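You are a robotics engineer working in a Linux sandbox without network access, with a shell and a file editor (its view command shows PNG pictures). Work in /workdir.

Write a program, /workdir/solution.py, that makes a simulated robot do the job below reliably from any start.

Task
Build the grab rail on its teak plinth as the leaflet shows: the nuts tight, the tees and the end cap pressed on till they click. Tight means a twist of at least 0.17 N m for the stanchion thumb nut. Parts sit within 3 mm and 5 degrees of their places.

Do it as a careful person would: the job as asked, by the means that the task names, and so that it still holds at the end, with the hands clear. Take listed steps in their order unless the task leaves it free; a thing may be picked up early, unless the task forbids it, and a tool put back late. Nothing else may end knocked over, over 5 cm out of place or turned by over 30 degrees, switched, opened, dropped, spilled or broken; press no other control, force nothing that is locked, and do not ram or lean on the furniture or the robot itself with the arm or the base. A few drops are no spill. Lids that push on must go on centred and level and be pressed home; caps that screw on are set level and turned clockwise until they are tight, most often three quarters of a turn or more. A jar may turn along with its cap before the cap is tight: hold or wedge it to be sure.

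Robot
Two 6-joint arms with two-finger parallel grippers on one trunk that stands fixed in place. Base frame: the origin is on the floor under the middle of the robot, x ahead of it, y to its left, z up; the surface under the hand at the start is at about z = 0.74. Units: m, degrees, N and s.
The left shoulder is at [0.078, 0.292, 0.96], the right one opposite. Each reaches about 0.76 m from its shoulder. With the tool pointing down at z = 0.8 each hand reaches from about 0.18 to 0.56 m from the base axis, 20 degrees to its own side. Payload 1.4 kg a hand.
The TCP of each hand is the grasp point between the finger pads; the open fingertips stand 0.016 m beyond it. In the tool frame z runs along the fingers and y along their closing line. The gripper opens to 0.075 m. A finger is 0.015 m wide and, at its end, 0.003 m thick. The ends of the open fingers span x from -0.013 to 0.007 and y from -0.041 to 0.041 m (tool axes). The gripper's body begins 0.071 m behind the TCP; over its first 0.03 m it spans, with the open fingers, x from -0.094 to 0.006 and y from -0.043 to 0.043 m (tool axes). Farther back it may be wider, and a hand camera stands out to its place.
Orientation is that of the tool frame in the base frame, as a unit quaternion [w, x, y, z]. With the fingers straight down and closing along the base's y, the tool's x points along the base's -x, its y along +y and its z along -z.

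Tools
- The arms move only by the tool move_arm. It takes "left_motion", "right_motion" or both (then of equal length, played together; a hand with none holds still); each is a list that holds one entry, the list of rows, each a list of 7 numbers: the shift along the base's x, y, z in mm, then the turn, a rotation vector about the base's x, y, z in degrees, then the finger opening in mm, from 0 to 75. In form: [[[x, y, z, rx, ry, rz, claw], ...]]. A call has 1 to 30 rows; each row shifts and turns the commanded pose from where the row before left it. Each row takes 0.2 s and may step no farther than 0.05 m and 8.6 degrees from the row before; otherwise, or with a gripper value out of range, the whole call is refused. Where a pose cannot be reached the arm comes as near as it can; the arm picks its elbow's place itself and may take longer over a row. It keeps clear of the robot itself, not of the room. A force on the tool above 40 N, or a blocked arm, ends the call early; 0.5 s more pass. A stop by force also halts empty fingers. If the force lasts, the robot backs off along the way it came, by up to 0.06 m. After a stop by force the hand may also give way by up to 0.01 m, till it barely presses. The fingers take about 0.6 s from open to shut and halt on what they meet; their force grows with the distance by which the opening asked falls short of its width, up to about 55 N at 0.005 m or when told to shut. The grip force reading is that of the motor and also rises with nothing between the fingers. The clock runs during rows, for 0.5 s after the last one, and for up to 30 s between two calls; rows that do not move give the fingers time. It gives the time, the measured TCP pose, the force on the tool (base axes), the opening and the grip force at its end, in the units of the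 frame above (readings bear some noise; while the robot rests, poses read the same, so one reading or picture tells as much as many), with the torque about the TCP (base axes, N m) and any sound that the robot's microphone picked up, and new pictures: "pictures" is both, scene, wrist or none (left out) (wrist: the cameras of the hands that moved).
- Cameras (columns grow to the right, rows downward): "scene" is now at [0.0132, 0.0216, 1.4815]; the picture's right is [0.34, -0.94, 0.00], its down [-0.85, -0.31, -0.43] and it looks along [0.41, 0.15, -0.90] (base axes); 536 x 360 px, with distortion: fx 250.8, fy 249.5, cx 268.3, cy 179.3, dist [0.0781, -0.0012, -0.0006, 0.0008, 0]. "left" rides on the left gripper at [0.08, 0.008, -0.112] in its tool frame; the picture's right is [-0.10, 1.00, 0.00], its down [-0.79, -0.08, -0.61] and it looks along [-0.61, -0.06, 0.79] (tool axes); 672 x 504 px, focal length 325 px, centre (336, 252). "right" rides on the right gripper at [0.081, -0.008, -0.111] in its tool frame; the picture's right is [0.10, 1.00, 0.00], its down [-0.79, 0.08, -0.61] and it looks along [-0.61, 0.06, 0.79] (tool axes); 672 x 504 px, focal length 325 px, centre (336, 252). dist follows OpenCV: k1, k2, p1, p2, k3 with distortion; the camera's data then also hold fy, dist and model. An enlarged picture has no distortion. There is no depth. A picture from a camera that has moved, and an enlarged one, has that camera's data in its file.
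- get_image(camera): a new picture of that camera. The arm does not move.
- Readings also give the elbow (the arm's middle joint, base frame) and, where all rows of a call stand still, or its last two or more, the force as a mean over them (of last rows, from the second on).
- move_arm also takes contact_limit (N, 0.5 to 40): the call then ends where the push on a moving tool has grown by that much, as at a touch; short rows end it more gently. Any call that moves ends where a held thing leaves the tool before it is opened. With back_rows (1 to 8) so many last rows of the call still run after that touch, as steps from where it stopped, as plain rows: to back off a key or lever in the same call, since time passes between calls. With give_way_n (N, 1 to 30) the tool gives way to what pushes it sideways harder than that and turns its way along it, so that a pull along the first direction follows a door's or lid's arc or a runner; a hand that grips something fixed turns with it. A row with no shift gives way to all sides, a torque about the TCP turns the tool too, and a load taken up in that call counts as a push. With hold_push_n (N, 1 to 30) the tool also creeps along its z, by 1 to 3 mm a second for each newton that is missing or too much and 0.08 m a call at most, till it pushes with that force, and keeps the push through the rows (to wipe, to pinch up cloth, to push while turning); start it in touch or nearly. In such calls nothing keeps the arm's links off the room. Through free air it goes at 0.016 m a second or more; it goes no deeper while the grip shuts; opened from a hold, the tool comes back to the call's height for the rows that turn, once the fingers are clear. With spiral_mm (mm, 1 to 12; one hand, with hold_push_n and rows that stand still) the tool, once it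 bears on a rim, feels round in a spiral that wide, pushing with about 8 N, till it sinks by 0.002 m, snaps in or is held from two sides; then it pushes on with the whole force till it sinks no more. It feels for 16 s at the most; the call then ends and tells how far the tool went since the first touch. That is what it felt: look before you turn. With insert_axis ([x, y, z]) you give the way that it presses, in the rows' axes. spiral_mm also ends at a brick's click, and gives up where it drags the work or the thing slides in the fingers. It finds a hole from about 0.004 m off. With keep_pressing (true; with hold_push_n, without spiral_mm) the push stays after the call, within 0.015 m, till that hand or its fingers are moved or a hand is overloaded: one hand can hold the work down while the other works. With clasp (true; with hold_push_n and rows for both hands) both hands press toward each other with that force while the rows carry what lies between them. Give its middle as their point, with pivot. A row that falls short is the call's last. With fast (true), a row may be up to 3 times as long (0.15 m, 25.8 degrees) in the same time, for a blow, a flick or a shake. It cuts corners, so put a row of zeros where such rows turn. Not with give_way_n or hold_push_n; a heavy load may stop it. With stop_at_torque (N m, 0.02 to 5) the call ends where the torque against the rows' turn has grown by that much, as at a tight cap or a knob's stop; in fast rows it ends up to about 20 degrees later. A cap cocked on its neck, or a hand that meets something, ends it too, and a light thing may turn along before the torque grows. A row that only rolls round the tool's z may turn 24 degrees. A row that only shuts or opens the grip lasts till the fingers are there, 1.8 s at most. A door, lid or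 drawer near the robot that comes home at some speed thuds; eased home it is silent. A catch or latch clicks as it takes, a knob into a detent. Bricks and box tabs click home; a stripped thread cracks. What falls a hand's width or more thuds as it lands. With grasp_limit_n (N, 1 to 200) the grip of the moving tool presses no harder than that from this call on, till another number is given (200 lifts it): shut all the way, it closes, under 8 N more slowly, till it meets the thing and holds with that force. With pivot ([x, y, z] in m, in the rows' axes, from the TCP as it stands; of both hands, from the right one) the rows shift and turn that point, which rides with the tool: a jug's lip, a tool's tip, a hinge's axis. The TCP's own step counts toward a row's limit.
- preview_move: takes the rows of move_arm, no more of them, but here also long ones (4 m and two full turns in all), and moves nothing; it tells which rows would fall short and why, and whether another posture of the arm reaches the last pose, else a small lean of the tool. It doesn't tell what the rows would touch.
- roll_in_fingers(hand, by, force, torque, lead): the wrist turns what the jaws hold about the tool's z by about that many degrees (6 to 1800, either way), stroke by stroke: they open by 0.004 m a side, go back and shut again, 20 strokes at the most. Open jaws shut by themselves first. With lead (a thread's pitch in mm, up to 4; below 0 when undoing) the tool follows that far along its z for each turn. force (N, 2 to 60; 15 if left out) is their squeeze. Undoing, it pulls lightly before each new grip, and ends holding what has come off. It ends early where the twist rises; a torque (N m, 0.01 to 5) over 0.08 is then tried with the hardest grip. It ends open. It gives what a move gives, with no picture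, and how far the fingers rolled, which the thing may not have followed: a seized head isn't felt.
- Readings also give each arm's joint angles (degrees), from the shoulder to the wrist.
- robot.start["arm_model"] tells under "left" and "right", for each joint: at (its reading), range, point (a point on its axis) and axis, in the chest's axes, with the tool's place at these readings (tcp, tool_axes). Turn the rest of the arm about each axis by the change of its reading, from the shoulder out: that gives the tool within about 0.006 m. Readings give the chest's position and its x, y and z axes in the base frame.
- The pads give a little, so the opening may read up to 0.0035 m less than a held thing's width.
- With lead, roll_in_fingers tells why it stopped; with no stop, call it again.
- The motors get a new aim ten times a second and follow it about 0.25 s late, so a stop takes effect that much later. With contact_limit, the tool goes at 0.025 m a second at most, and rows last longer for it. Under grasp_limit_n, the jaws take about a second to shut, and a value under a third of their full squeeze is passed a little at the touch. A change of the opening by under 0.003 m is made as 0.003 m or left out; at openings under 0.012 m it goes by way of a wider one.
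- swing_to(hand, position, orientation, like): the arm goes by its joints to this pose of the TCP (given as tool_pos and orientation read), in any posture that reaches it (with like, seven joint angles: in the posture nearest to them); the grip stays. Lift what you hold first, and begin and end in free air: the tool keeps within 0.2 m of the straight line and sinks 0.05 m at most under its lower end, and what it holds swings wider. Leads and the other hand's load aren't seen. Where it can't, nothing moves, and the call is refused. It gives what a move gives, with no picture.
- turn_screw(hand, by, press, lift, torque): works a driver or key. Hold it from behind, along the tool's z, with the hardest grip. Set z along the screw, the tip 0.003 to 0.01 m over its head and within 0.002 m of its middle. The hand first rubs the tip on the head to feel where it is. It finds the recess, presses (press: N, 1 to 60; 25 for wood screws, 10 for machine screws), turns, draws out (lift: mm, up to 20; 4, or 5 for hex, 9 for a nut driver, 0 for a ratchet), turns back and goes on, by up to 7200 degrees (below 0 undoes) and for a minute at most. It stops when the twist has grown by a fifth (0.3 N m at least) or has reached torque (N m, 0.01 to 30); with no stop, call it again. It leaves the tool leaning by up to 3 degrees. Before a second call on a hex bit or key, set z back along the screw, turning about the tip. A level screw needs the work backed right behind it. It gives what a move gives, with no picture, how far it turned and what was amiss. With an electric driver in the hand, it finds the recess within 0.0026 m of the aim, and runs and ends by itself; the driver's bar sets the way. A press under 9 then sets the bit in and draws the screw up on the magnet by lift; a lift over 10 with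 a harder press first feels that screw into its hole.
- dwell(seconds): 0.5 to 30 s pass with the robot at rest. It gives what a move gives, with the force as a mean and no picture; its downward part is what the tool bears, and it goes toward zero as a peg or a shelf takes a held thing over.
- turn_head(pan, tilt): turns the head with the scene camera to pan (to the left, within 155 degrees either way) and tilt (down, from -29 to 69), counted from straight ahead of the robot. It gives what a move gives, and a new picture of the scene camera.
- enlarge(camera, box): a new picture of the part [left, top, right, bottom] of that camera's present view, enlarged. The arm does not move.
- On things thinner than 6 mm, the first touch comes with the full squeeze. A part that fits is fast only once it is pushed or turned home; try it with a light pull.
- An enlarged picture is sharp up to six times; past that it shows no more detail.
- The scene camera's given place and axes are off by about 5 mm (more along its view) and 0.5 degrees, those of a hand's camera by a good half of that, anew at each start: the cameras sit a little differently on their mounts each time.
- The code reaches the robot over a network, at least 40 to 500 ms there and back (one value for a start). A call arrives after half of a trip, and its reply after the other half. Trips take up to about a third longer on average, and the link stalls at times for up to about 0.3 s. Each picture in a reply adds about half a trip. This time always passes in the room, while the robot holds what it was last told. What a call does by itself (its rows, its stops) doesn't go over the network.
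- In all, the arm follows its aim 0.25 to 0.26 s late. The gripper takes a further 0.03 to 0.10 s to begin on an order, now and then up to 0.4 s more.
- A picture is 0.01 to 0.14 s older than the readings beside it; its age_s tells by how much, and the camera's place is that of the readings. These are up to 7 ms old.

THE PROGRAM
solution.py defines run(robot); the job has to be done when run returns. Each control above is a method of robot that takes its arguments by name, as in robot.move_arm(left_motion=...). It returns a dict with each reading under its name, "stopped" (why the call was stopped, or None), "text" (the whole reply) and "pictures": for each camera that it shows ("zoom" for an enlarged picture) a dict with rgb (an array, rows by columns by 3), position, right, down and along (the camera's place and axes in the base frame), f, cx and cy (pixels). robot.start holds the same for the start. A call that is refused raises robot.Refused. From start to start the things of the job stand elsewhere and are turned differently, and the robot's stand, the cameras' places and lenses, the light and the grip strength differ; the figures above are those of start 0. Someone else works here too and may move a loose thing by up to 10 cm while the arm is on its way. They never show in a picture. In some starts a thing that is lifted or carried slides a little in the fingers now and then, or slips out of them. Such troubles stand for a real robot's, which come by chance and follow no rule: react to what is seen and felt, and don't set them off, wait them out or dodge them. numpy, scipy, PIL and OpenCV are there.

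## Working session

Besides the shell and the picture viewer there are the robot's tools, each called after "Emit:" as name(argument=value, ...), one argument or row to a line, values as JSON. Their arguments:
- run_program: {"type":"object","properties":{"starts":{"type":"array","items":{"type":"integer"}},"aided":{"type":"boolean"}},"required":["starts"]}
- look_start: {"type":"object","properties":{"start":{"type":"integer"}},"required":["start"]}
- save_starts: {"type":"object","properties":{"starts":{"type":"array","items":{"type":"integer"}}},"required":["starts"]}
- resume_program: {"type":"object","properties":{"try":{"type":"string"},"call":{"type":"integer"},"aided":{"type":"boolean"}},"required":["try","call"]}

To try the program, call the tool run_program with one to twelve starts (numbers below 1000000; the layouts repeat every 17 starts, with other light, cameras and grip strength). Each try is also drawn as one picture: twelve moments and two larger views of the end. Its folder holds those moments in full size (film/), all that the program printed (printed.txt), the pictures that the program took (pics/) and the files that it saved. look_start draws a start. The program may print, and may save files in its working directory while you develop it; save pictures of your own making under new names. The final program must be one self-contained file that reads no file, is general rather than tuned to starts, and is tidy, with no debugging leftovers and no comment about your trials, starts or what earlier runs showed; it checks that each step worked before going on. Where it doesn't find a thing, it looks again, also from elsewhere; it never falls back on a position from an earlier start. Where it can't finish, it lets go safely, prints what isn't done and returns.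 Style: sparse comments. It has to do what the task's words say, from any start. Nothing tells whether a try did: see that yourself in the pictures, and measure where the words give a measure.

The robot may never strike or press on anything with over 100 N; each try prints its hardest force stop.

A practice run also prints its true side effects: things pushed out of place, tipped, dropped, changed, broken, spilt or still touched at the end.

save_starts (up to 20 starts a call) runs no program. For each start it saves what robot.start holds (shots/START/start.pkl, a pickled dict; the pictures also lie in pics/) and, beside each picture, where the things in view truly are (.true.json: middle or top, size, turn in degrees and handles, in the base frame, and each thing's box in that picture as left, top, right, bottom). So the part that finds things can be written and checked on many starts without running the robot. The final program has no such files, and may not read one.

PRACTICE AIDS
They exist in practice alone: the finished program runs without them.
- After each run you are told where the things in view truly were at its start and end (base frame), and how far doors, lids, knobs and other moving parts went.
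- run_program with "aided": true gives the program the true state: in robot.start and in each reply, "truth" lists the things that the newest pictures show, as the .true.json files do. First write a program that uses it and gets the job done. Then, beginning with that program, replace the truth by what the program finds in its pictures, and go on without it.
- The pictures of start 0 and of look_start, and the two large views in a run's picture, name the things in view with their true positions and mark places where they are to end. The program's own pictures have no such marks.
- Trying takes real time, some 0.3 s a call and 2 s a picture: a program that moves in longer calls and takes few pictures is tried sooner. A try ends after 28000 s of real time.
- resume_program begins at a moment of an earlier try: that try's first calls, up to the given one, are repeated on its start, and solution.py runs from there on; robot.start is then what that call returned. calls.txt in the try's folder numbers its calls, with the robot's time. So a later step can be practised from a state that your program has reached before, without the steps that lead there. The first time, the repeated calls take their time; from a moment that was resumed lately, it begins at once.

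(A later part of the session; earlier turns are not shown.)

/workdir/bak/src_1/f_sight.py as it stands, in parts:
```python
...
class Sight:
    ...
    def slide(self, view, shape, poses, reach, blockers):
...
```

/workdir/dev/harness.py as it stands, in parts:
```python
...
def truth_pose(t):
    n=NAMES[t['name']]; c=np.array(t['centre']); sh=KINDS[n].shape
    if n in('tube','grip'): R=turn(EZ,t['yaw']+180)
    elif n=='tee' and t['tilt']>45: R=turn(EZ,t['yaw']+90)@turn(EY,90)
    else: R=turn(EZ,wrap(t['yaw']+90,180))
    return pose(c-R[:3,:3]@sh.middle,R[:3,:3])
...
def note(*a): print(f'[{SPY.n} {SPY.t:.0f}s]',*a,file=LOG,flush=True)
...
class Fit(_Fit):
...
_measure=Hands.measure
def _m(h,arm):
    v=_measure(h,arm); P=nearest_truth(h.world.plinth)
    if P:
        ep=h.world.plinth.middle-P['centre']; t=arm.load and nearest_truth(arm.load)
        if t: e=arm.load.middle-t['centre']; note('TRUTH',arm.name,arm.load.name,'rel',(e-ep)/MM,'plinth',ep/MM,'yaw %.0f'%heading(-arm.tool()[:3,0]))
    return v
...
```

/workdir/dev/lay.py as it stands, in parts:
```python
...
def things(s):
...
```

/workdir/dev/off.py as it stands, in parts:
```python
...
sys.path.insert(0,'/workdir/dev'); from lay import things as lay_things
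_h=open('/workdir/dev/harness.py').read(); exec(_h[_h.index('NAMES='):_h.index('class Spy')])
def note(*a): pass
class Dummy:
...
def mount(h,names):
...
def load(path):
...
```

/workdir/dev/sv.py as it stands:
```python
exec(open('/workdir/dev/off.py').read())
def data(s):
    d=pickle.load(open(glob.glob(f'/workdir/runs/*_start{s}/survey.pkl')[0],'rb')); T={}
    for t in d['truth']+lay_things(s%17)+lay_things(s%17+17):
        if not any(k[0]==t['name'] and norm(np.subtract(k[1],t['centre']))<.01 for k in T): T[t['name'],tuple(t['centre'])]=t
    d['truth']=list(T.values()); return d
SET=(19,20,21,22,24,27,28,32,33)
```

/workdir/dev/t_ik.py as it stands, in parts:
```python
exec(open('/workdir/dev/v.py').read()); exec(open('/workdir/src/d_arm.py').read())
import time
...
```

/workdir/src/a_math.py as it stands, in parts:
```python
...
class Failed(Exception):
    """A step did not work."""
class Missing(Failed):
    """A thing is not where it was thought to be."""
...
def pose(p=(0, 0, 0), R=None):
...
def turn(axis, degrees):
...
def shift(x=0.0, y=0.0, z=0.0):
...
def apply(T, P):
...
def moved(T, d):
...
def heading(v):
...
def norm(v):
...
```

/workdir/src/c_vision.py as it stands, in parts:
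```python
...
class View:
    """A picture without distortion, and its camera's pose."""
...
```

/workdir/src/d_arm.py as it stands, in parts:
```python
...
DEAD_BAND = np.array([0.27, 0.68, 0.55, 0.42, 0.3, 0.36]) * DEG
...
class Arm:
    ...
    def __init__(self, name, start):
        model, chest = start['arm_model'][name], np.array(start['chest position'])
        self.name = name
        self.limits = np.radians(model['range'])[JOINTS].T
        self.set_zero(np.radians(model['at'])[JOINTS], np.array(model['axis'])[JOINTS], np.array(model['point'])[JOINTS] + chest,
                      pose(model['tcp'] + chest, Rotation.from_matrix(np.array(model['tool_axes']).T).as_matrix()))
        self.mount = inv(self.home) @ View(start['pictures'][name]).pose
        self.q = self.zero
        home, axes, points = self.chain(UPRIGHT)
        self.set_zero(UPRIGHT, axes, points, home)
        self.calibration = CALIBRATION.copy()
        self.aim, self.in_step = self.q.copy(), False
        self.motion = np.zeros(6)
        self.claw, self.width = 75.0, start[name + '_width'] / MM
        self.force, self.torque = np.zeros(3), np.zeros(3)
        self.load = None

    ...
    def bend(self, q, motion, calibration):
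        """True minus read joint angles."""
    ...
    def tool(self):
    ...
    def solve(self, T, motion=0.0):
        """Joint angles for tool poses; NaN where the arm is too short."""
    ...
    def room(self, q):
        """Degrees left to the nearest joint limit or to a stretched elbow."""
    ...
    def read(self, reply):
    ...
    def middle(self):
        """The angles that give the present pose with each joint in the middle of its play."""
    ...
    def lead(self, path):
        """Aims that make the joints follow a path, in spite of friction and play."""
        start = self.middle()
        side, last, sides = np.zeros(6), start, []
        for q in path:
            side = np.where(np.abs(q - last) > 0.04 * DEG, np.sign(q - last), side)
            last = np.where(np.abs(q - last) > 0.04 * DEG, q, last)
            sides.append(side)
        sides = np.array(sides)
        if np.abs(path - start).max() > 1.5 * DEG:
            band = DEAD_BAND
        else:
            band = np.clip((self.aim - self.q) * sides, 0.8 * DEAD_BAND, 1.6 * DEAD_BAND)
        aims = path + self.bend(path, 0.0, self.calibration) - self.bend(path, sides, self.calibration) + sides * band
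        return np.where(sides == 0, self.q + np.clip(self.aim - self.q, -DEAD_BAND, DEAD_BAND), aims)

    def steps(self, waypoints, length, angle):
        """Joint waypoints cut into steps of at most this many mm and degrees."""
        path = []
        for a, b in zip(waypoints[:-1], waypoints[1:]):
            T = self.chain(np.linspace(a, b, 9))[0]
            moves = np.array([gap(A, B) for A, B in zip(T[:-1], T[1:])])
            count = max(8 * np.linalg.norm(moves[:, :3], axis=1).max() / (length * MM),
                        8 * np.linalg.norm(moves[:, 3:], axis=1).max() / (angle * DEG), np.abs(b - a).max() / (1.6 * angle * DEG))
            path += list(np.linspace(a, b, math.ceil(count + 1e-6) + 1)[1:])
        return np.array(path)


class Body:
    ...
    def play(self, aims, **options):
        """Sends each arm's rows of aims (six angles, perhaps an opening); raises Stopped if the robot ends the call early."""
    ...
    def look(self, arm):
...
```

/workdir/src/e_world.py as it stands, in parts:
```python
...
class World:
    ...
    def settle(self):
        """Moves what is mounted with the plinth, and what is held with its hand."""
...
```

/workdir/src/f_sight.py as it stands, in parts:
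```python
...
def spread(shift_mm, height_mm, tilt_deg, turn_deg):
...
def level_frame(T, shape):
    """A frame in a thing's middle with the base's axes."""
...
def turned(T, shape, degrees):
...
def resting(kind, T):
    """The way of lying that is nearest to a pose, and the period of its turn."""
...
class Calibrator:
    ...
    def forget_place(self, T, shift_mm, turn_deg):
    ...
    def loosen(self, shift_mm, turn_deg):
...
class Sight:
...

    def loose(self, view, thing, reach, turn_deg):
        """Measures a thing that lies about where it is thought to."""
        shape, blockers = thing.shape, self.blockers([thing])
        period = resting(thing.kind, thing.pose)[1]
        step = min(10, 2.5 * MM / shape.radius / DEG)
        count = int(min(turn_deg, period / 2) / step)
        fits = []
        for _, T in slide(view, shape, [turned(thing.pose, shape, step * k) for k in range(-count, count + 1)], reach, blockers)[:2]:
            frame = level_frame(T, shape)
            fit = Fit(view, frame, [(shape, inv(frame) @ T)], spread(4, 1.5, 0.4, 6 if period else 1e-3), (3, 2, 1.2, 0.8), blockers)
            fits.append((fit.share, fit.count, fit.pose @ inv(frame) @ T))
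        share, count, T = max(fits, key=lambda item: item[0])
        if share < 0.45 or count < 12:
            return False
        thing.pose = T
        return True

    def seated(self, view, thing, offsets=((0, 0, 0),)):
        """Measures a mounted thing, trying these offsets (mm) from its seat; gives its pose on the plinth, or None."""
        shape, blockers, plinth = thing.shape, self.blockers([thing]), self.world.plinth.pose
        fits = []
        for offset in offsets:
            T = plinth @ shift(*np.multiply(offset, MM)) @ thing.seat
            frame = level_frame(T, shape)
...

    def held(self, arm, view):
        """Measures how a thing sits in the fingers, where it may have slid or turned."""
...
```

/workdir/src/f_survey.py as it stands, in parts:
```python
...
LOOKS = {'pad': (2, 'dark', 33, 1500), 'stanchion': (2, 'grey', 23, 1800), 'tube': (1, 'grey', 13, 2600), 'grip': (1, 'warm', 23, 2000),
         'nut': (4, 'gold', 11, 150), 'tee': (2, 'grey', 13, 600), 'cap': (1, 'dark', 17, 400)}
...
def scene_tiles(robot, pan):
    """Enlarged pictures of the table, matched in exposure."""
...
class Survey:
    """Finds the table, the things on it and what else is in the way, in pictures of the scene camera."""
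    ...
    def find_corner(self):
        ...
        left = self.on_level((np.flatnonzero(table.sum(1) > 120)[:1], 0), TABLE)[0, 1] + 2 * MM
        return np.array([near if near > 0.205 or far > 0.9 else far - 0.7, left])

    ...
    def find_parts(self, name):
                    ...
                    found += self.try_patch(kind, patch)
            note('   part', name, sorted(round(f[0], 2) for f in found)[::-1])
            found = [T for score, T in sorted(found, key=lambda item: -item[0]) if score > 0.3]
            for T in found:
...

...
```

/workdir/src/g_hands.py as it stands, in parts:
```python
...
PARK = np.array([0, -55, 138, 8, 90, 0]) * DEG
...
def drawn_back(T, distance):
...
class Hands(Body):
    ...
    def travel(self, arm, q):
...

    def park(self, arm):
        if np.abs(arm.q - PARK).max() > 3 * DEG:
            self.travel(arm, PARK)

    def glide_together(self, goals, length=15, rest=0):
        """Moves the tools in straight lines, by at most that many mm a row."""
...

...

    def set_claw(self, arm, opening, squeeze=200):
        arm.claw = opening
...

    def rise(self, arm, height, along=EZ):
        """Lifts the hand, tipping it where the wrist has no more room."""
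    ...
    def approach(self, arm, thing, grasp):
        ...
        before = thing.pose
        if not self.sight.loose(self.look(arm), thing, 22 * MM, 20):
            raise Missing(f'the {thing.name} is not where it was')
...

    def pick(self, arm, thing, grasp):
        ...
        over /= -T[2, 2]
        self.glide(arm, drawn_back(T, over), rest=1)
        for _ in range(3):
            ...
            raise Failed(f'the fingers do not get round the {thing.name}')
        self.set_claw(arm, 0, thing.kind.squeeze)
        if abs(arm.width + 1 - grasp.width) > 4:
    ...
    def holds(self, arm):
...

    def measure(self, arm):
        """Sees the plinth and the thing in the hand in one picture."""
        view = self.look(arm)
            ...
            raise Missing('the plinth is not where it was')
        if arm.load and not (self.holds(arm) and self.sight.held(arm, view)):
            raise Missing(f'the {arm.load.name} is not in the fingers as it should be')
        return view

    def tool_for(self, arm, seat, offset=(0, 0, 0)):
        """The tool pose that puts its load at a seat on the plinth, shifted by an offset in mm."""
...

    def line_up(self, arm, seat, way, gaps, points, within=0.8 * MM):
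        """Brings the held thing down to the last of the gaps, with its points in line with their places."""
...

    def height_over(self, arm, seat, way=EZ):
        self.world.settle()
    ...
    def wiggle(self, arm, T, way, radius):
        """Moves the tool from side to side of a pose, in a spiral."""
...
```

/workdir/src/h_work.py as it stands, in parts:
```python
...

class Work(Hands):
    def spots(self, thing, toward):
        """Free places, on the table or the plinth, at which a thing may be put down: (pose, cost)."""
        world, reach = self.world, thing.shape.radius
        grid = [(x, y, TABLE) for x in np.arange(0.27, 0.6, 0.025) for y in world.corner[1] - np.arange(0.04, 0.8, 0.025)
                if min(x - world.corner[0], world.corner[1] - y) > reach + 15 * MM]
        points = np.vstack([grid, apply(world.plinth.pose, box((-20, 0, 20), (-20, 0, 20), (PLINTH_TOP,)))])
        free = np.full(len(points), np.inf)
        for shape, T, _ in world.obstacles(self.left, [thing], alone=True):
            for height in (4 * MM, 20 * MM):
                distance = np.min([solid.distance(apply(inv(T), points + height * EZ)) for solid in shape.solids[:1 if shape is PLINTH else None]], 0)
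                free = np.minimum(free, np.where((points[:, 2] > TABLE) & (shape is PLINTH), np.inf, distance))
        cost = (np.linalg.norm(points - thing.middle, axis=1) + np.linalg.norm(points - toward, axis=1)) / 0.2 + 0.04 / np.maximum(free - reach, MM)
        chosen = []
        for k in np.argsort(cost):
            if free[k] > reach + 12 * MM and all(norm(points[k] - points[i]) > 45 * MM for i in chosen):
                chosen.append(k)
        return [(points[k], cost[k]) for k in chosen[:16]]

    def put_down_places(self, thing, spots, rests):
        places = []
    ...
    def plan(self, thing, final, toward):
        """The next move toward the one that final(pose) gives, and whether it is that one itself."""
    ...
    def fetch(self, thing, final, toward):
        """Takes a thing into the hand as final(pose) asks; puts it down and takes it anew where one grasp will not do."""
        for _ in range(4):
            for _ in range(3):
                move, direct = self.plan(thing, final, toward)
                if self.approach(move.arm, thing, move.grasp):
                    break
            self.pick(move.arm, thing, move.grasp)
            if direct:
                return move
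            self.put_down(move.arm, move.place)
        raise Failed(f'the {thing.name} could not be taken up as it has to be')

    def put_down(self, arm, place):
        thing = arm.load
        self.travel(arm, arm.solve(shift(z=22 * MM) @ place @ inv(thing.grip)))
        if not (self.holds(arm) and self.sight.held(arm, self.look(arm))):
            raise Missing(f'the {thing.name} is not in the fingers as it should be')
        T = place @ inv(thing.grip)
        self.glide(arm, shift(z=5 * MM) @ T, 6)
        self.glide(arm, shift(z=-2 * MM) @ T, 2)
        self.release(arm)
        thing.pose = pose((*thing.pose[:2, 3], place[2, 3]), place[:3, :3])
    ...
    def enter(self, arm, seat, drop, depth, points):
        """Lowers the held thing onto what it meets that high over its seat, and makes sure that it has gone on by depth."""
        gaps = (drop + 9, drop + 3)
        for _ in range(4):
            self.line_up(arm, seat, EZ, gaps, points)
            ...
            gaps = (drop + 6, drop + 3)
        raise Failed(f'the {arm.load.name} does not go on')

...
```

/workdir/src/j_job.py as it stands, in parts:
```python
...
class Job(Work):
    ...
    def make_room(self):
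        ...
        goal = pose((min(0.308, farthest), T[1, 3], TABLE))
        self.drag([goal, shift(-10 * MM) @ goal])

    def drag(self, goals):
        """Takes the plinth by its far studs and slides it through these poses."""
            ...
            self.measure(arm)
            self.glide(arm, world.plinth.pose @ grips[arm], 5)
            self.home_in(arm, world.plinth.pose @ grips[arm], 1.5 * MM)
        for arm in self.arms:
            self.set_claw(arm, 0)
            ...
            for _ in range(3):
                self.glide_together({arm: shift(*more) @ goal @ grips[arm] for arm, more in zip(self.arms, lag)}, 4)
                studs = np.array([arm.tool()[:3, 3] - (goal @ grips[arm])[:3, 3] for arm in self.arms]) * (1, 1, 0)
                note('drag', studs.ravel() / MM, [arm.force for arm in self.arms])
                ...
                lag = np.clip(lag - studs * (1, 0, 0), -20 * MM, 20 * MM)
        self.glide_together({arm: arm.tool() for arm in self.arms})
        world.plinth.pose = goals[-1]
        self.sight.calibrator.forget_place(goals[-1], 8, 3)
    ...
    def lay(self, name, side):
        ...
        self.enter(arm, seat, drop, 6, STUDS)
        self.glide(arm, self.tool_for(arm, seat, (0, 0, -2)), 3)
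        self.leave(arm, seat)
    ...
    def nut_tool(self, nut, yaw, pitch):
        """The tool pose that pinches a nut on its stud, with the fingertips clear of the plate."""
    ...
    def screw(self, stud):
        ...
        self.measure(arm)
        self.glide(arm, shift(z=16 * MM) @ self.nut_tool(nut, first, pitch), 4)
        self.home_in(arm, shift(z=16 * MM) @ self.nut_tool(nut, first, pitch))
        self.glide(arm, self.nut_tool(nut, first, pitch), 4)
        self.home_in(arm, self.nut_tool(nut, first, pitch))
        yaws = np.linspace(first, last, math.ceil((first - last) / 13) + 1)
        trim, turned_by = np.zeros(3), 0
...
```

```bash
cd /workdir && python3 - <<'EOF'
p='src/f_survey.py'; s=open(p).read()
s=s.replace("if score > 0.3]","if score > 0.25]").replace("else far - 0.7, left","else far - 0.715, left")
s=s.replace("            note('   part', name, sorted(round(f[0], 2) for f in found)[::-1])\n","            if found: note('   part', name, sorted(round(f[0], 2) for f in found)[::-1])\n")
open(p,'w').write(s)
p='dev/harness.py'; s=open(p).read()
s=s.replace("turn(EZ,t['yaw']+90)@turn(EY,90)","turn(EZ,t['yaw']-90)@turn(EY,90)")
s=s.replace("def _m(h,arm):\n    v=_measure(h,arm);","def _m(h,arm,*a,**k):\n    v=_measure(h,arm,*a,**k);")
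s=s.replace("note('TRUTH'","note('   TRUTH'")
open(p,'w').write(s)

p='src/d_arm.py'; s=open(p).read()
a=s.index("        start = self.middle()\n        side, last"); b=s.index("    def steps(")
s=s[:a]+'''        side, last, sides = np.zeros(6), self.middle(), []
        for q in path:
            side = np.where(np.abs(q - last) > 0.04 * DEG, np.sign(q - last), side)
            last = np.where(np.abs(q - last) > 0.04 * DEG, q, last)
            sides.append(side)
        sides = np.array(sides)
        return np.where(sides == 0, self.q + np.clip(self.aim - self.q, -DEAD_BAND, DEAD_BAND), self.aims(path, sides))

    def aims(self, q, sides):
        return q + self.bend(q, 0.0, self.calibration) - self.bend(q, sides, self.calibration) + sides * DEAD_BAND

'''+s[b:]
s=s.replace("        self.motion = np.zeros(6)\n","        self.motion, self.sides = np.zeros(6), np.ones(6)\n")
open(p,'w').write(s)

p='src/g_hands.py'; s=open(p).read()
a=s.index("    def glide_together"); b=s.index("    def set_claw")
s=s[:a]+'''    def lines(self, goals, length):
        """Joint paths on which the tools go straight, by at most that many mm a row."""
        moves = {arm: gap(arm.tool(), T) for arm, T in goals.items()}
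        count = max(math.ceil(max(norm(d[:3]) / (length * MM), norm(d[3:]) / (5 * DEG), 1)) for d in moves.values())
        paths = {arm: arm.solve(np.array([moved(arm.tool(), d * k / count) for k in range(1, count + 1)])) for arm, d in moves.items()}
        for arm, path in paths.items():
            if arm.room(path).min() < 0.5:
                raise Failed(f'the {arm.name} arm cannot reach')
        return paths

    def glide(self, arm, T, length=15):
        self.play({arm: arm.lead(self.lines({arm: T}, length)[arm])})

    def run_up(self, arm, T, way, again=False):
        """Comes to a pose along a way, with each joint on the side of its play on which going on will keep it.

        Done again, it repeats so well that the error of the last time can be taken out."""
        q, behind = arm.solve(np.array([T, shift(*(-8 * MM * way)) @ T]))
        if arm.room(np.array([q, behind])).min() < 0.5:
            raise Failed(f'the {arm.name} arm cannot reach')
        if not again:
            arm.sides = np.where(np.abs(q - behind) > 0.02 * DEG, np.sign(q - behind), 1)
        aim = arm.aim + q - arm.middle() if again else arm.aims(q, arm.sides)
        run = arm.sides * np.maximum(np.abs(q - behind), 0.5 * DEG)
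        back = arm.aims(q - run, -arm.sides) + aim - arm.aims(q, arm.sides)
        first = np.linspace(arm.aim, back, 2 + int(norm(gap(arm.tool(), T)[:3]) / (12 * MM)))[1:]
        self.play({arm: np.vstack([first, back, aim - np.outer([0.6, 0.25, 0, 0], run)])})
        arm.motion = arm.sides.copy()

    def home_in(self, arm, T, way, again=False, within=1.0 * MM):
        for attempt in range(3):
            self.run_up(arm, T, way, again or attempt > 0)
            note('   home', gap(T, arm.tool())[:3] / MM)
            if norm(gap(arm.tool(), T)[:3]) < within * (1 + attempt / 2):
                break

    def advance(self, arm, T, length=4):
        """Goes on after a run-up."""
        path = self.lines({arm: T}, length)[arm]
        self.play({arm: arm.aim + np.vstack([path, path[-1]]) - arm.middle()})

'''+s[b:]
a=s.index("        self.glide(arm, drawn_back(T, over), rest=1)"); b=s.index("        self.set_claw(arm, 0, thing.kind.squeeze)")
s=s[:a]+'''        self.run_up(arm, drawn_back(T, over), T[:3, 2])
        for _ in range(3):
            if not self.sight.loose(self.look(arm), thing, 6 * MM, 5):
                raise Missing(f'the {thing.name} is not where it was')
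            T = thing.pose @ grasp.tool
            miss = norm(gap(arm.tool(), drawn_back(T, over))[:3])
            if miss > 1.2 * MM:
                self.home_in(arm, drawn_back(T, over), T[:3, 2], again=True)
            if miss < 5 * MM:
                break
        self.advance(arm, T, 5)
        note('pick', thing.name, gap(T, arm.tool())[:3] / MM, arm.force)
        if 1.2 * MM < gap(arm.tool(), T)[:3] @ T[:3, 2] < 4 * MM:
            self.advance(arm, T)
        if norm(gap(arm.tool(), T)[:3]) > 4 * MM:
            raise Failed(f'the fingers do not get round the {thing.name}')
'''+s[b:]
s=s.replace('''    def measure(self, arm):
        """Sees the plinth and the thing in the hand in one picture."""''','''    def measure(self, arm, load=True):
        """Sees the plinth, and the thing in the hand, in one picture."""''')
s=s.replace("if arm.load and not (self.holds(arm) and self.sight.held(arm, view)):\n            raise Missing(f'the {arm.load.name} is not in the fingers as it should be')\n        return view",
"if arm.load and not (self.holds(arm) and (not load or self.sight.held(arm, view))):\n            raise Missing(f'the {arm.load.name} is not in the fingers as it should be')\n        return view")
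a=s.index("    def line_up"); b=s.index("    def height_over")
s=s[:a]+'''    def line_up(self, arm, seat, way, distance, points, within=0.8 * MM):
        """Brings the held thing to a distance (mm) from its seat, back along a way, with its points in line with their places."""
        for attempt in range(5):
            self.run_up(arm, self.tool_for(arm, seat, way * distance), -self.world.plinth.pose[:3, :3] @ way, attempt > 0)
            self.measure(arm)
            error = apply(inv(self.world.plinth.pose) @ arm.load.pose, points) - apply(seat, points)
            note('line_up', attempt, error.ravel() / MM, gap(inv(self.world.plinth.pose) @ arm.load.pose, seat)[3:] / DEG)
            if np.linalg.norm(error - np.outer(error @ way, way), axis=1).max() < within * (1 + attempt / 4):
                break

'''+s[b:]
open(p,'w').write(s)

p='src/f_sight.py'; s=open(p).read()
a=s.index("    def loose("); b=s.index("    def seated(")
s=s[:a]+'''    def loose(self, view, thing, reach, turn_deg):
        """Measures a thing that lies about where it is thought to."""
        shape, blockers = NUT.plain if thing.name == 'nut' else thing.shape, self.blockers([thing])
        period = resting(thing.kind, thing.pose)[1]
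        step = min(10, 2.5 * MM / shape.radius / DEG)
        count = int(min(turn_deg, period / 2) / step)
        fits = []
        for _, T in slide(view, shape, [turned(thing.pose, shape, step * k) for k in range(-count, count + 1)], reach, blockers)[:2]:
            frame = level_frame(T, shape)
            fit = Fit(view, frame, [(shape, inv(frame) @ T)], spread(4, 1.5, 0.4, 6 if period else 1e-3), (3, 2, 1.2, 0.8), blockers)
            fits.append((fit.share, fit.count, fit.pose @ inv(frame) @ T))
        share, count, T = max(fits, key=lambda item: item[0])
        if share < 0.45 or count < 12:
            return False
        thing.pose = T
        return True

'''+s[b:]
open(p,'w').write(s)

p='src/h_work.py'; s=open(p).read()
s=s.replace('''class Work(Hands):
''','''class Work(Hands):
    def survey(self):
        """Looks over the table with both arms folded away; if things are missing, again with the hands held otherwise."""
        world = self.world
        for fold, pan in ((0, 0), (-45, 8)):
            for arm in self.arms:
                self.park(arm, fold)
            found = Survey(*scene_tiles(self.robot, pan), world)
            note('survey', [(thing.name, *(thing.middle / MM).round().astype(int).tolist()) for thing in found.things if thing.seat is None], found.corner / MM)
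            plinth, mounted = found.things[0], world.mounted()
            if not world.things or norm((plinth.middle - world.plinth.middle)[:2]) > 14 * MM:
                self.sight.calibrator.forget_place(plinth.pose, 6 if world.things else 3, 1)
            else:
                plinth = world.plinth
            world.things = [plinth] + mounted + [thing for thing in found.things[1:] if thing.seat is None]
            world.corner, world.clutter = found.corner, found.clutter
            if all(len(world.all(name)) == looks[0] for name, looks in LOOKS.items()):
                break

''')
a=s.index("        gaps = (drop + 9, drop + 3)\n"); b=s.index("        raise Failed(f'the {arm.load.name} does not go on')")
s=s[:a]+'''        for _ in range(4):
            self.line_up(arm, seat, EZ, drop + 4, points)
            T = self.tool_for(arm, seat, (0, 0, drop - depth - 3))
            self.advance(arm, T, 2.5)
            self.measure(arm, load=False)
            note('ENTRY', arm.load.name, drop, '%.1f' % self.height_over(arm, seat), arm.force)
            if self.height_over(arm, seat) < drop - 0.7 * depth:
                return
            self.wiggle(arm, T, EZ, 4 * MM)
            self.sight.calibrator.loosen(2, 1)
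            self.measure(arm, load=False)
            note('WIGGLE', '%.1f' % self.height_over(arm, seat), arm.force)
            if self.height_over(arm, seat) < drop - 0.5 * depth:
                return
            self.rise(arm, 14 * MM)
            self.measure(arm)
'''+s[b:]
s=s.replace('''        self.glide(arm, shift(z=5 * MM) @ T, 6)
        self.glide(arm, shift(z=-2 * MM) @ T, 2)
''','''        self.run_up(arm, shift(z=6 * MM) @ T, -EZ)
        self.advance(arm, shift(z=-2 * MM) @ T, 2)
''')
open(p,'w').write(s)

p='src/g_hands.py'; s=open(p).read()
s=s.replace('''    def park(self, arm):
        if np.abs(arm.q - PARK).max() > 3 * DEG:
            self.travel(arm, PARK)
''','''    def park(self, arm, fold=0):
        q = PARK + np.array([0, 0, 0, fold, 0, 0]) * DEG
        if np.abs(arm.q - q).max() > 3 * DEG:
            self.travel(arm, q)
''')
s=s.replace("self.sight.loose(self.look(arm), thing, 22 * MM, 20)","self.sight.loose(self.look(arm), thing, 22 * MM, 180 if thing.name == 'tee' else 20)")
open(p,'w').write(s)

p='src/j_job.py'; s=open(p).read()
s=s.replace('''            self.glide(arm, world.plinth.pose @ grips[arm], 5)
            self.home_in(arm, world.plinth.pose @ grips[arm], 1.5 * MM)
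''','''            self.home_in(arm, shift(z=22 * MM) @ world.plinth.pose @ grips[arm], -EZ, within=2 * MM)
            self.advance(arm, world.plinth.pose @ grips[arm])
''')
s=s.replace("                self.glide_together({arm: shift(*more) @ goal @ grips[arm] for arm, more in zip(self.arms, lag)}, 4)\n",
"                paths = self.lines({arm: shift(*more) @ goal @ grips[arm] for arm, more in zip(self.arms, lag)}, 4)\n                self.play({arm: arm.lead(path) for arm, path in paths.items()})\n")
s=s.replace("        self.glide_together({arm: arm.tool() for arm in self.arms})\n","        self.play({arm: arm.q[None] for arm in self.arms})\n")
s=s.replace("self.glide(arm, self.tool_for(arm, seat, (0, 0, -2)), 3)","self.advance(arm, self.tool_for(arm, seat, (0, 0, -2)), 3)")
s=s.replace('''        self.glide(arm, shift(z=16 * MM) @ self.nut_tool(nut, first, pitch), 4)
        self.home_in(arm, shift(z=16 * MM) @ self.nut_tool(nut, first, pitch))
        self.glide(arm, self.nut_tool(nut, first, pitch), 4)
        self.home_in(arm, self.nut_tool(nut, first, pitch))
''','''        self.home_in(arm, shift(z=14 * MM) @ self.nut_tool(nut, first, pitch), -EZ)
        self.advance(arm, self.nut_tool(nut, first, pitch))
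''')
s=s.replace("self.drag([goal, shift(-10 * MM) @ goal])","self.drag([goal, shift(-10 * MM) @ goal])\n        self.survey()")
open(p,'w').write(s)
EOF
cat > /tmp/t7.py <<'EOF'
exec(open('/workdir/dev/sv.py').read())
def final_for(h,thing,seat,turns,drop,lean):
    return lambda start: h.moves(thing,start,[(h.world.plinth.pose@seat@turn(EZ,a),0) for a in turns],h.arms,(drop+20)*MM,lean)
def desc(m,T): 
    A=T@m.grasp.tool;B=m.place@m.grasp.tool
    f=lambda X:'y%.0f/p%.0f'%(heading(X[:3,1])-90,math.degrees(math.asin(-X[2,0])))
    return f'{m.arm.name[0]} {f(A)}>{f(B)}@({m.place[0,3]*1e3:.0f},{m.place[1,3]*1e3:.0f})'
for s in SET:
    d=data(s); h=Job(Dummy(d['start']))
    for a,q in zip(h.arms,d['q']): a.q=q
    S=Survey(View(d['scene']),[View(t) for t in d['tiles']],h.world); w=h.world; w.things,w.corner,w.clutter=S.things,S.corner,S.clutter
    if w.plinth.pose[0,3]<.29:
        dx=min(.298,w.all('rest')[0].pose[0,3]-.052-.072+.03)-w.plinth.pose[0,3]; w.plinth.pose=pose((w.plinth.pose[0,3]+dx,w.plinth.pose[1,3],TABLE))
        for n in('rest','tube','grip'): w.all(n)[0].pose[0,3]+=.02
    mount(h,('pad','stanchion')); print(s)
    jobs=[('nut',shift(x,y,.041),range(0,360,20),5,26) for x,y in((.05,.1),(-.05,.1),(.05,-.1),(-.05,-.1))]+[('tee',shift(0,y,.1145),(0,180),17.5,12) for y in(.1,-.1)]
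    for name,seat,turns,drop,lean in jobs:
        thing=max([t for t in w.all(name) if t.seat is None],key=lambda t:np.sign(seat[1,3])*t.middle[1]); o=f'   {name} {(thing.middle[:2]*1e3).round()} '; t0=time.time()
        try:
            for _ in range(3):
                m,direct=h.plan(thing,final_for(h,thing,seat,turns,drop,lean),(w.plinth.pose@seat)[:3,3]); o+=desc(m,thing.pose)+' | '; thing.pose=m.place
                if direct: break
        except Failed as e: o+='FAILED'
        thing.seat=seat; w.settle()
        if name=='tee' or '| ' in o[:-3] or 'FAIL' in o or time.time()-t0>3: print(o,'%.0fs'%(time.time()-t0))
EOF
python3 /tmp/t7.py
```

```text
19
   tee [393. 461.] l y40/p0>y60/p0@(375,438) | l y60/p-30>y-20/p60@(370,430) | l y-20/p5>y0/p5@(298,213) |  1s
   tee [ 455. -200.] r y-79/p40>y-240/p-50@(495,-195) | r y-60/p5>y0/p5@(298,13) |  0s
20
   tee [548. 230.] l y-257/p-30>y-20/p60@(495,328) | l y-20/p5>y-7/p5@(342,188) |  0s
   tee [ 600. -263.] r y-39/p20>y-260/p20@(468,-162) | l y-80/p40>y-160/p-50@(395,-122) | r y20/p5>y-7/p5@(319,-11) |  4s
21
   tee [529. 399.] l y63/p0>y20/p0@(386,410) | l y20/p45>y-80/p-45@(320,414) | l y-260/p0>y0/p0@(298,216) |  1s
   tee [ 365. -101.] l y-23/p45>y-160/p-45@(370,-111) | r y20/p5>y0/p5@(298,16) |  1s
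22
   nut [656. 407.] l y10/p30>y10/p30@(420,389) | l y20/p5>y-2/p5@(370,249) |  0s
   nut [616. -66.] r y20/p30>y20/p30@(545,-36) | r y20/p20>y58/p20@(365,49) |  0s
   tee [537. 424.] l y16/p10>y-40/p10@(428,432) | l y-40/p-30>y60/p60@(420,439) | l y60/p5>y-2/p5@(420,247) |  1s
   tee [ 510. -146.] r y14/p5>y80/p5@(472,-101) | l y-100/p45>y-160/p-45@(420,-111) | r y20/p10>y-2/p10@(415,47) |  0s
24
   nut [ 757. -181.] r y10/p55>y10/p55@(520,-187) | r y10/p5>y63/p5@(367,-63) |  0s
   tee [532. 336.] l y-117/p-30>y40/p60@(520,338) | l y40/p10>y-7/p10@(442,129) |  0s
   tee [ 582. -265.] r y-240/p-30>y-20/p60@(520,-212) | r y-20/p10>y-7/p10@(416,-70) |  0s
27
   tee [635. 371.] l y37/p40>y-240/p-50@(595,351) | l y-240/p-5>y-1/p-5@(394,232) |  0s
   tee [ 525. -175.] r y-254/p40>y-240/p-50@(520,-149) | r y-60/p10>y-1/p10@(389,32) |  0s
28
   tee [409. 431.] l y-45/p0>y80/p-0@(397,444) | l y80/p-30>y-20/p60@(395,435) | l y-20/p5>y0/p5@(294,217) |  1s
   tee [392. -48.] r y-3/p5>y-0/p5@(294,17) |  0s
32
   nut [690. 426.] l y10/p40>y10/p40@(520,409) | l y20/p5>y5/p5@(352,231) |  0s
   tee [680. 332.] FAILED 0s
   tee [ 487. -100.] r y28/p45>y-220/p-45@(370,-116) | l y-40/p10>y5/p10@(417,35) |  0s
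33
   tee [442. 291.] l y9/p45>y-100/p-45@(420,280) | l y80/p10>y3/p10@(317,72) |  0s
   tee [ 444. -319.] r y-81/p40>y-260/p-50@(520,-320) | r y-80/p5>y3/p5@(328,-128) |  1s
```

```bash
cd /workdir && ls && wc -l src/*.py dev/*.py
```

```text
bak
dev
mont.py
pics
runs
shots
solution.py
src
start0
    84 src/a_math.py
   117 src/b_shapes.py
   206 src/c_vision.py
   225 src/d_arm.py
   188 src/e_world.py
   154 src/f_sight.py
   213 src/f_survey.py
   257 src/g_hands.py
   147 src/h_work.py
   155 src/j_job.py
    25 dev/an2.py
    15 dev/bl.py
    16 dev/cal1.py
    20 dev/cal2.py
    28 dev/cal3.py
    13 dev/fing.py
    40 dev/geo1.py
    71 dev/geo2.py
    78 dev/harness.py
    28 dev/kin0.py
    12 dev/lay.py
    32 dev/off.py
    34 dev/p1.py
    28 dev/p2.py
    19 dev/p3.py
    19 dev/p4.py
    29 dev/p5.py
    16 dev/p6.py
    35 dev/p_survey.py
    29 dev/probe_base.py
     5 dev/rest.py
    21 dev/stair.py
     7 dev/sv.py
    56 dev/t_arm.py
    55 dev/t_arm2.py
    15 dev/t_ik.py
    22 dev/t_survey.py
    24 dev/util.py
    29 dev/v.py
    22 dev/win.py
    16 dev/win2.py
     7 dev/zo.py
    13 dev/zo2.py
  2625 total
```

```bash
cd /workdir && cat src/a_math.py src/b_shapes.py
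```

```text
import functools
import itertools
import math

import cv2
import numpy as np
from scipy.spatial import ConvexHull
from scipy.spatial.transform import Rotation

MM = 1e-3
DEG = math.pi / 180
TABLE = 0.74
EX, EY, EZ = np.eye(3)


class Failed(Exception):
    """A step did not work."""


class Missing(Failed):
    """A thing is not where it was thought to be."""


class Stopped(Failed):
    """The robot ended a move early."""


# ---------------------------------------------------------------- poses

def rot(v):
    return cv2.Rodrigues(np.asarray(v, float))[0]


def rotvec(R):
    return Rotation.from_matrix(R).as_rotvec()


def pose(p=(0, 0, 0), R=None):
    T = np.eye(4)
    T[:3, 3] = p
    if R is not None:
        T[:3, :3] = R
    return T


def turn(axis, degrees):
    return pose(R=rot(np.asarray(axis) * degrees * DEG))


def shift(x=0.0, y=0.0, z=0.0):
    return pose((x, y, z))


def twist(x):
    return pose(x[:3], rot(x[3:6]))


def inv(T):
    return pose(-T[:3, :3].T @ T[:3, 3], T[:3, :3].T)


def apply(T, P):
    return np.asarray(P) @ T[:3, :3].T + T[:3, 3]


def gap(A, B):
    """Shift and rotation vector, in base axes, that take pose A to pose B."""
    return np.r_[B[:3, 3] - A[:3, 3], rotvec(B[:3, :3] @ A[:3, :3].T)]


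def moved(T, d):
    return pose(T[:3, 3] + d[:3], rot(d[3:]) @ T[:3, :3])


def heading(v):
    return math.degrees(math.atan2(v[1], v[0]))


def wrap(degrees, period=360):
    return (degrees + period / 2) % period - period / 2


def norm(v):
    return float(np.linalg.norm(v))


# ---------------------------------------------------------------- shapes (sizes in mm)

class Solid:
    """A convex body; look names the look of its outline, or is None if it only hides things."""

    def __init__(self, points, look=None):
        hull = ConvexHull(points)
        self.points, self.look = hull.points[hull.vertices], look
        self.planes = np.unique(hull.equations.round(5), axis=0)
        self.faces = hull.points[hull.simplices]

    def hides(self, eye, P, margin):
        a = self.planes[:, :3] @ eye + self.planes[:, 3] - margin
        b = (P - eye) @ self.planes[:, :3].T
        t = -a / np.where(np.abs(b) < 1e-12, 1e-12, b)
        return np.maximum(np.where(b < 0, t, 0).max(1), 0) < np.minimum(np.where(b >= 0, t, 1).min(1), 1)

    def distance(self, P):
        return (P @ self.planes[:, :3].T + self.planes[:, 3]).max(-1)

    def skin(self, spacing):
        points = [self.points]
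        for face in self.faces:
            n = math.ceil(np.linalg.norm(face - np.roll(face, 1, 0), axis=1).max() / (0.6 * spacing))
            points.append(np.array([(i, j, n - i - j) for i in range(n + 1) for j in range(n + 1 - i)]) @ face / n)
        points = np.vstack(points)
        return points[np.unique(np.round(points / spacing), axis=0, return_index=True)[1]]


class Shape:
    """Convex solids, and rims: circles that show as edges from the side their normal points to."""

    def __init__(self, solids, rims=(), spacing=6 * MM):
        self.solids, self.rims, self.spacing = list(solids), list(rims), spacing
        self.points = np.vstack([solid.points for solid in self.solids])
        self.low, self.high = self.points.min(0), self.points.max(0)
        self.middle, self.radius = (self.low + self.high) / 2, norm(self.high - self.low) / 2

    def skin(self):
        return np.vstack([solid.skin(self.spacing) for solid in self.solids])

    def plain(self):
        """The same shape, taking any edge for its outline: glare can wash a colour out."""
        return Shape([Solid(solid.points, solid.look and 'any') for solid in self.solids], self.rims)


def circle(radius, z, x=0.0, y=0.0, n=32):
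    a = np.arange(n) * 2 * math.pi / n
    return np.c_[x + radius * np.cos(a), y + radius * np.sin(a), np.full(n, z)] * MM


def lathe(profile, x=0.0, y=0.0, n=32):
    return np.vstack([circle(radius, z, x, y, n) for radius, z in profile])


def along_y(points):
    return points[:, [1, 2, 0]]


def box(x, y, z):
    return np.array(list(itertools.product(x, y, z))) * MM


def rounded_box(x, y, z, radius):
    ball = np.array([v for v in itertools.product((-2, -1, 0, 1, 2), repeat=3) if max(map(abs, v)) == 2], float)
    ball *= radius * MM / np.linalg.norm(ball, axis=1)[:, None]
    inner = box(*[(a + radius, b - radius) for a, b in (x, y, z)])
    return (inner[:, None] + ball).reshape(-1, 3)


def finger(side):
    """Slices of a finger: tool z, back edge, thickness."""
    slices = [(16.5, -5, 3), (0, -22, 7), (-22, -43, 13), (-38, -62, 19), (-52, -95, 24), (-68, -95, 24)]
    return Shape([Solid(np.vstack([box((back, 7), (0, side * thick), (z,)) for z, back, thick in pair]))
                  for pair in (slices[:3], slices[2:4], slices[3:])], spacing=5 * MM)


SIDES = (1, -1)
FINGERS = [finger(side) for side in SIDES]
FINGERTIPS = box((-5, 7), (0,), (16.5,))
PALM = Shape([Solid(box((-95, 7), (-43, 43), (-90, -60))), Solid(box((-90, -68), (-16, 16), (-107, -88))),
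              Solid(lathe([(30, -150), (30, -88)], -43, 0, 12))], spacing=12 * MM)
LENS = Shape([Solid(box((-12, 12), (-12, 12), (-16, 10))), Solid(box((-4, 4), (-4, 4), (-8, 0)) + np.repeat(
    [[0, 0, 0], [0.009, 0.075, 0.055]], 4, axis=0))], spacing=8 * MM)
BALL = Shape([Solid(rounded_box((-55, 55), (-55, 55), (-55, 55), 55))])

PLINTH_TOP, STUD_TOP, PAD_TOP, PLATE_TOP, POST_TOP, RAIL_HEIGHT = 23, 46, 31, 34.5, 97, 114.5
PLINTH = Shape([Solid(rounded_box((-72, 72), (-140, 140), (5, PLINTH_TOP), 3.4), 'warm')]
               + [Solid(lathe([(3.1, PLINTH_TOP), (3.1, 44.6), (1.8, STUD_TOP)], 50 * a, 100 * b, 12), 'stud')
                  for a in SIDES for b in SIDES])
PAD = Shape([Solid(box((-66, 66), (-21, 21), (0, 8)), 'dark')], [(circle(3.75, 8, 50 * a), EZ, 'any') for a in SIDES])
STANCHION = Shape([Solid(box((-64, 64), (-19, 19), (0, 3.5)), 'any'), Solid(lathe([(11, 8.5), (11, 64), (9, 66)]), 'any'),
                   Solid(lathe([(16, 3.5), (12, 8.5)]))],
                  [(circle(3.75, 3.5, 50 * a), EZ, 'any') for a in SIDES] + [(circle(9, 66), EZ, 'any'), (circle(16, 3.5), EZ, 'any')])
NUT = Shape([Solid(lathe([(11.4, 4), (12.1, 4.7), (12.1, 13.3), (11.4, 14)]), 'gold'), Solid(lathe([(7, 0), (7, 4)]))],
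            [(circle(3.2, 14), EZ, 'any')])
TEE = Shape([Solid(along_y(lathe([(15, -20), (15, 20)])), 'any'), Solid(lathe([(14.8, -35), (14.8, -14)]), 'any')],
            [(along_y(circle(12, 18.5 * a)), a * EY, 'any') for a in SIDES] + [(along_y(circle(15, 20 * a)), a * EY, 'any') for a in SIDES]
            + [(circle(11.5, -33.5), -EZ, 'any'), (circle(14.8, -35), -EZ, 'any')])
CAP = Shape([Solid(lathe([(14.5, 0), (14.5, 15.4), (12.1, 21.3), (5, 25.5)]), 'dark')])
GRIP = Shape([Solid(along_y(lathe([(16, -76), (16, 76)])), 'any')], [(along_y(circle(12.5, 74.5 * a)), a * EY, 'any') for a in SIDES])
TUBE = Shape([Solid(along_y(lathe([(9, -262), (11, -260), (11, 0)])), 'any'),
              Solid(along_y(lathe([(14.5, 0), (14.5, 14), (12, 20), (5, 23)])), 'any')])
REST = Shape([Solid(box((-52, 52), (-100, 100), (0, 6)), 'any')]
             + [Solid(box((x - half, x + half), (55 * a - 6, 55 * a + 6), (6, top)))
                for a in SIDES for x, half, top in ((-29, 20, 26), (29, 25, 31))])
LEAFLET = Shape([Solid(np.vstack([box((-96, 96), (-210, 210), (0,)), box((0,), (-210, 210), (265,))]), 'any')])

ROBOT_PLATE = Shape([Solid(box((-70, 155.5), (-408, 408), (870, 893)), 'any')])
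ROBOT_MAST = Shape([Solid(box((-100, 20), (-45, 45), (893, 1550)))])
# The stair's handrail and its post, from the table's near left corner.
STAIR = Shape([Solid(box((-25, 35), (25, 85), (-740, 340))),
               Solid(np.vstack([box((x,), (25, 85), (285 + 0.77 * x, 375 + 0.77 * x)) for x in (-25, 800)]))])
```

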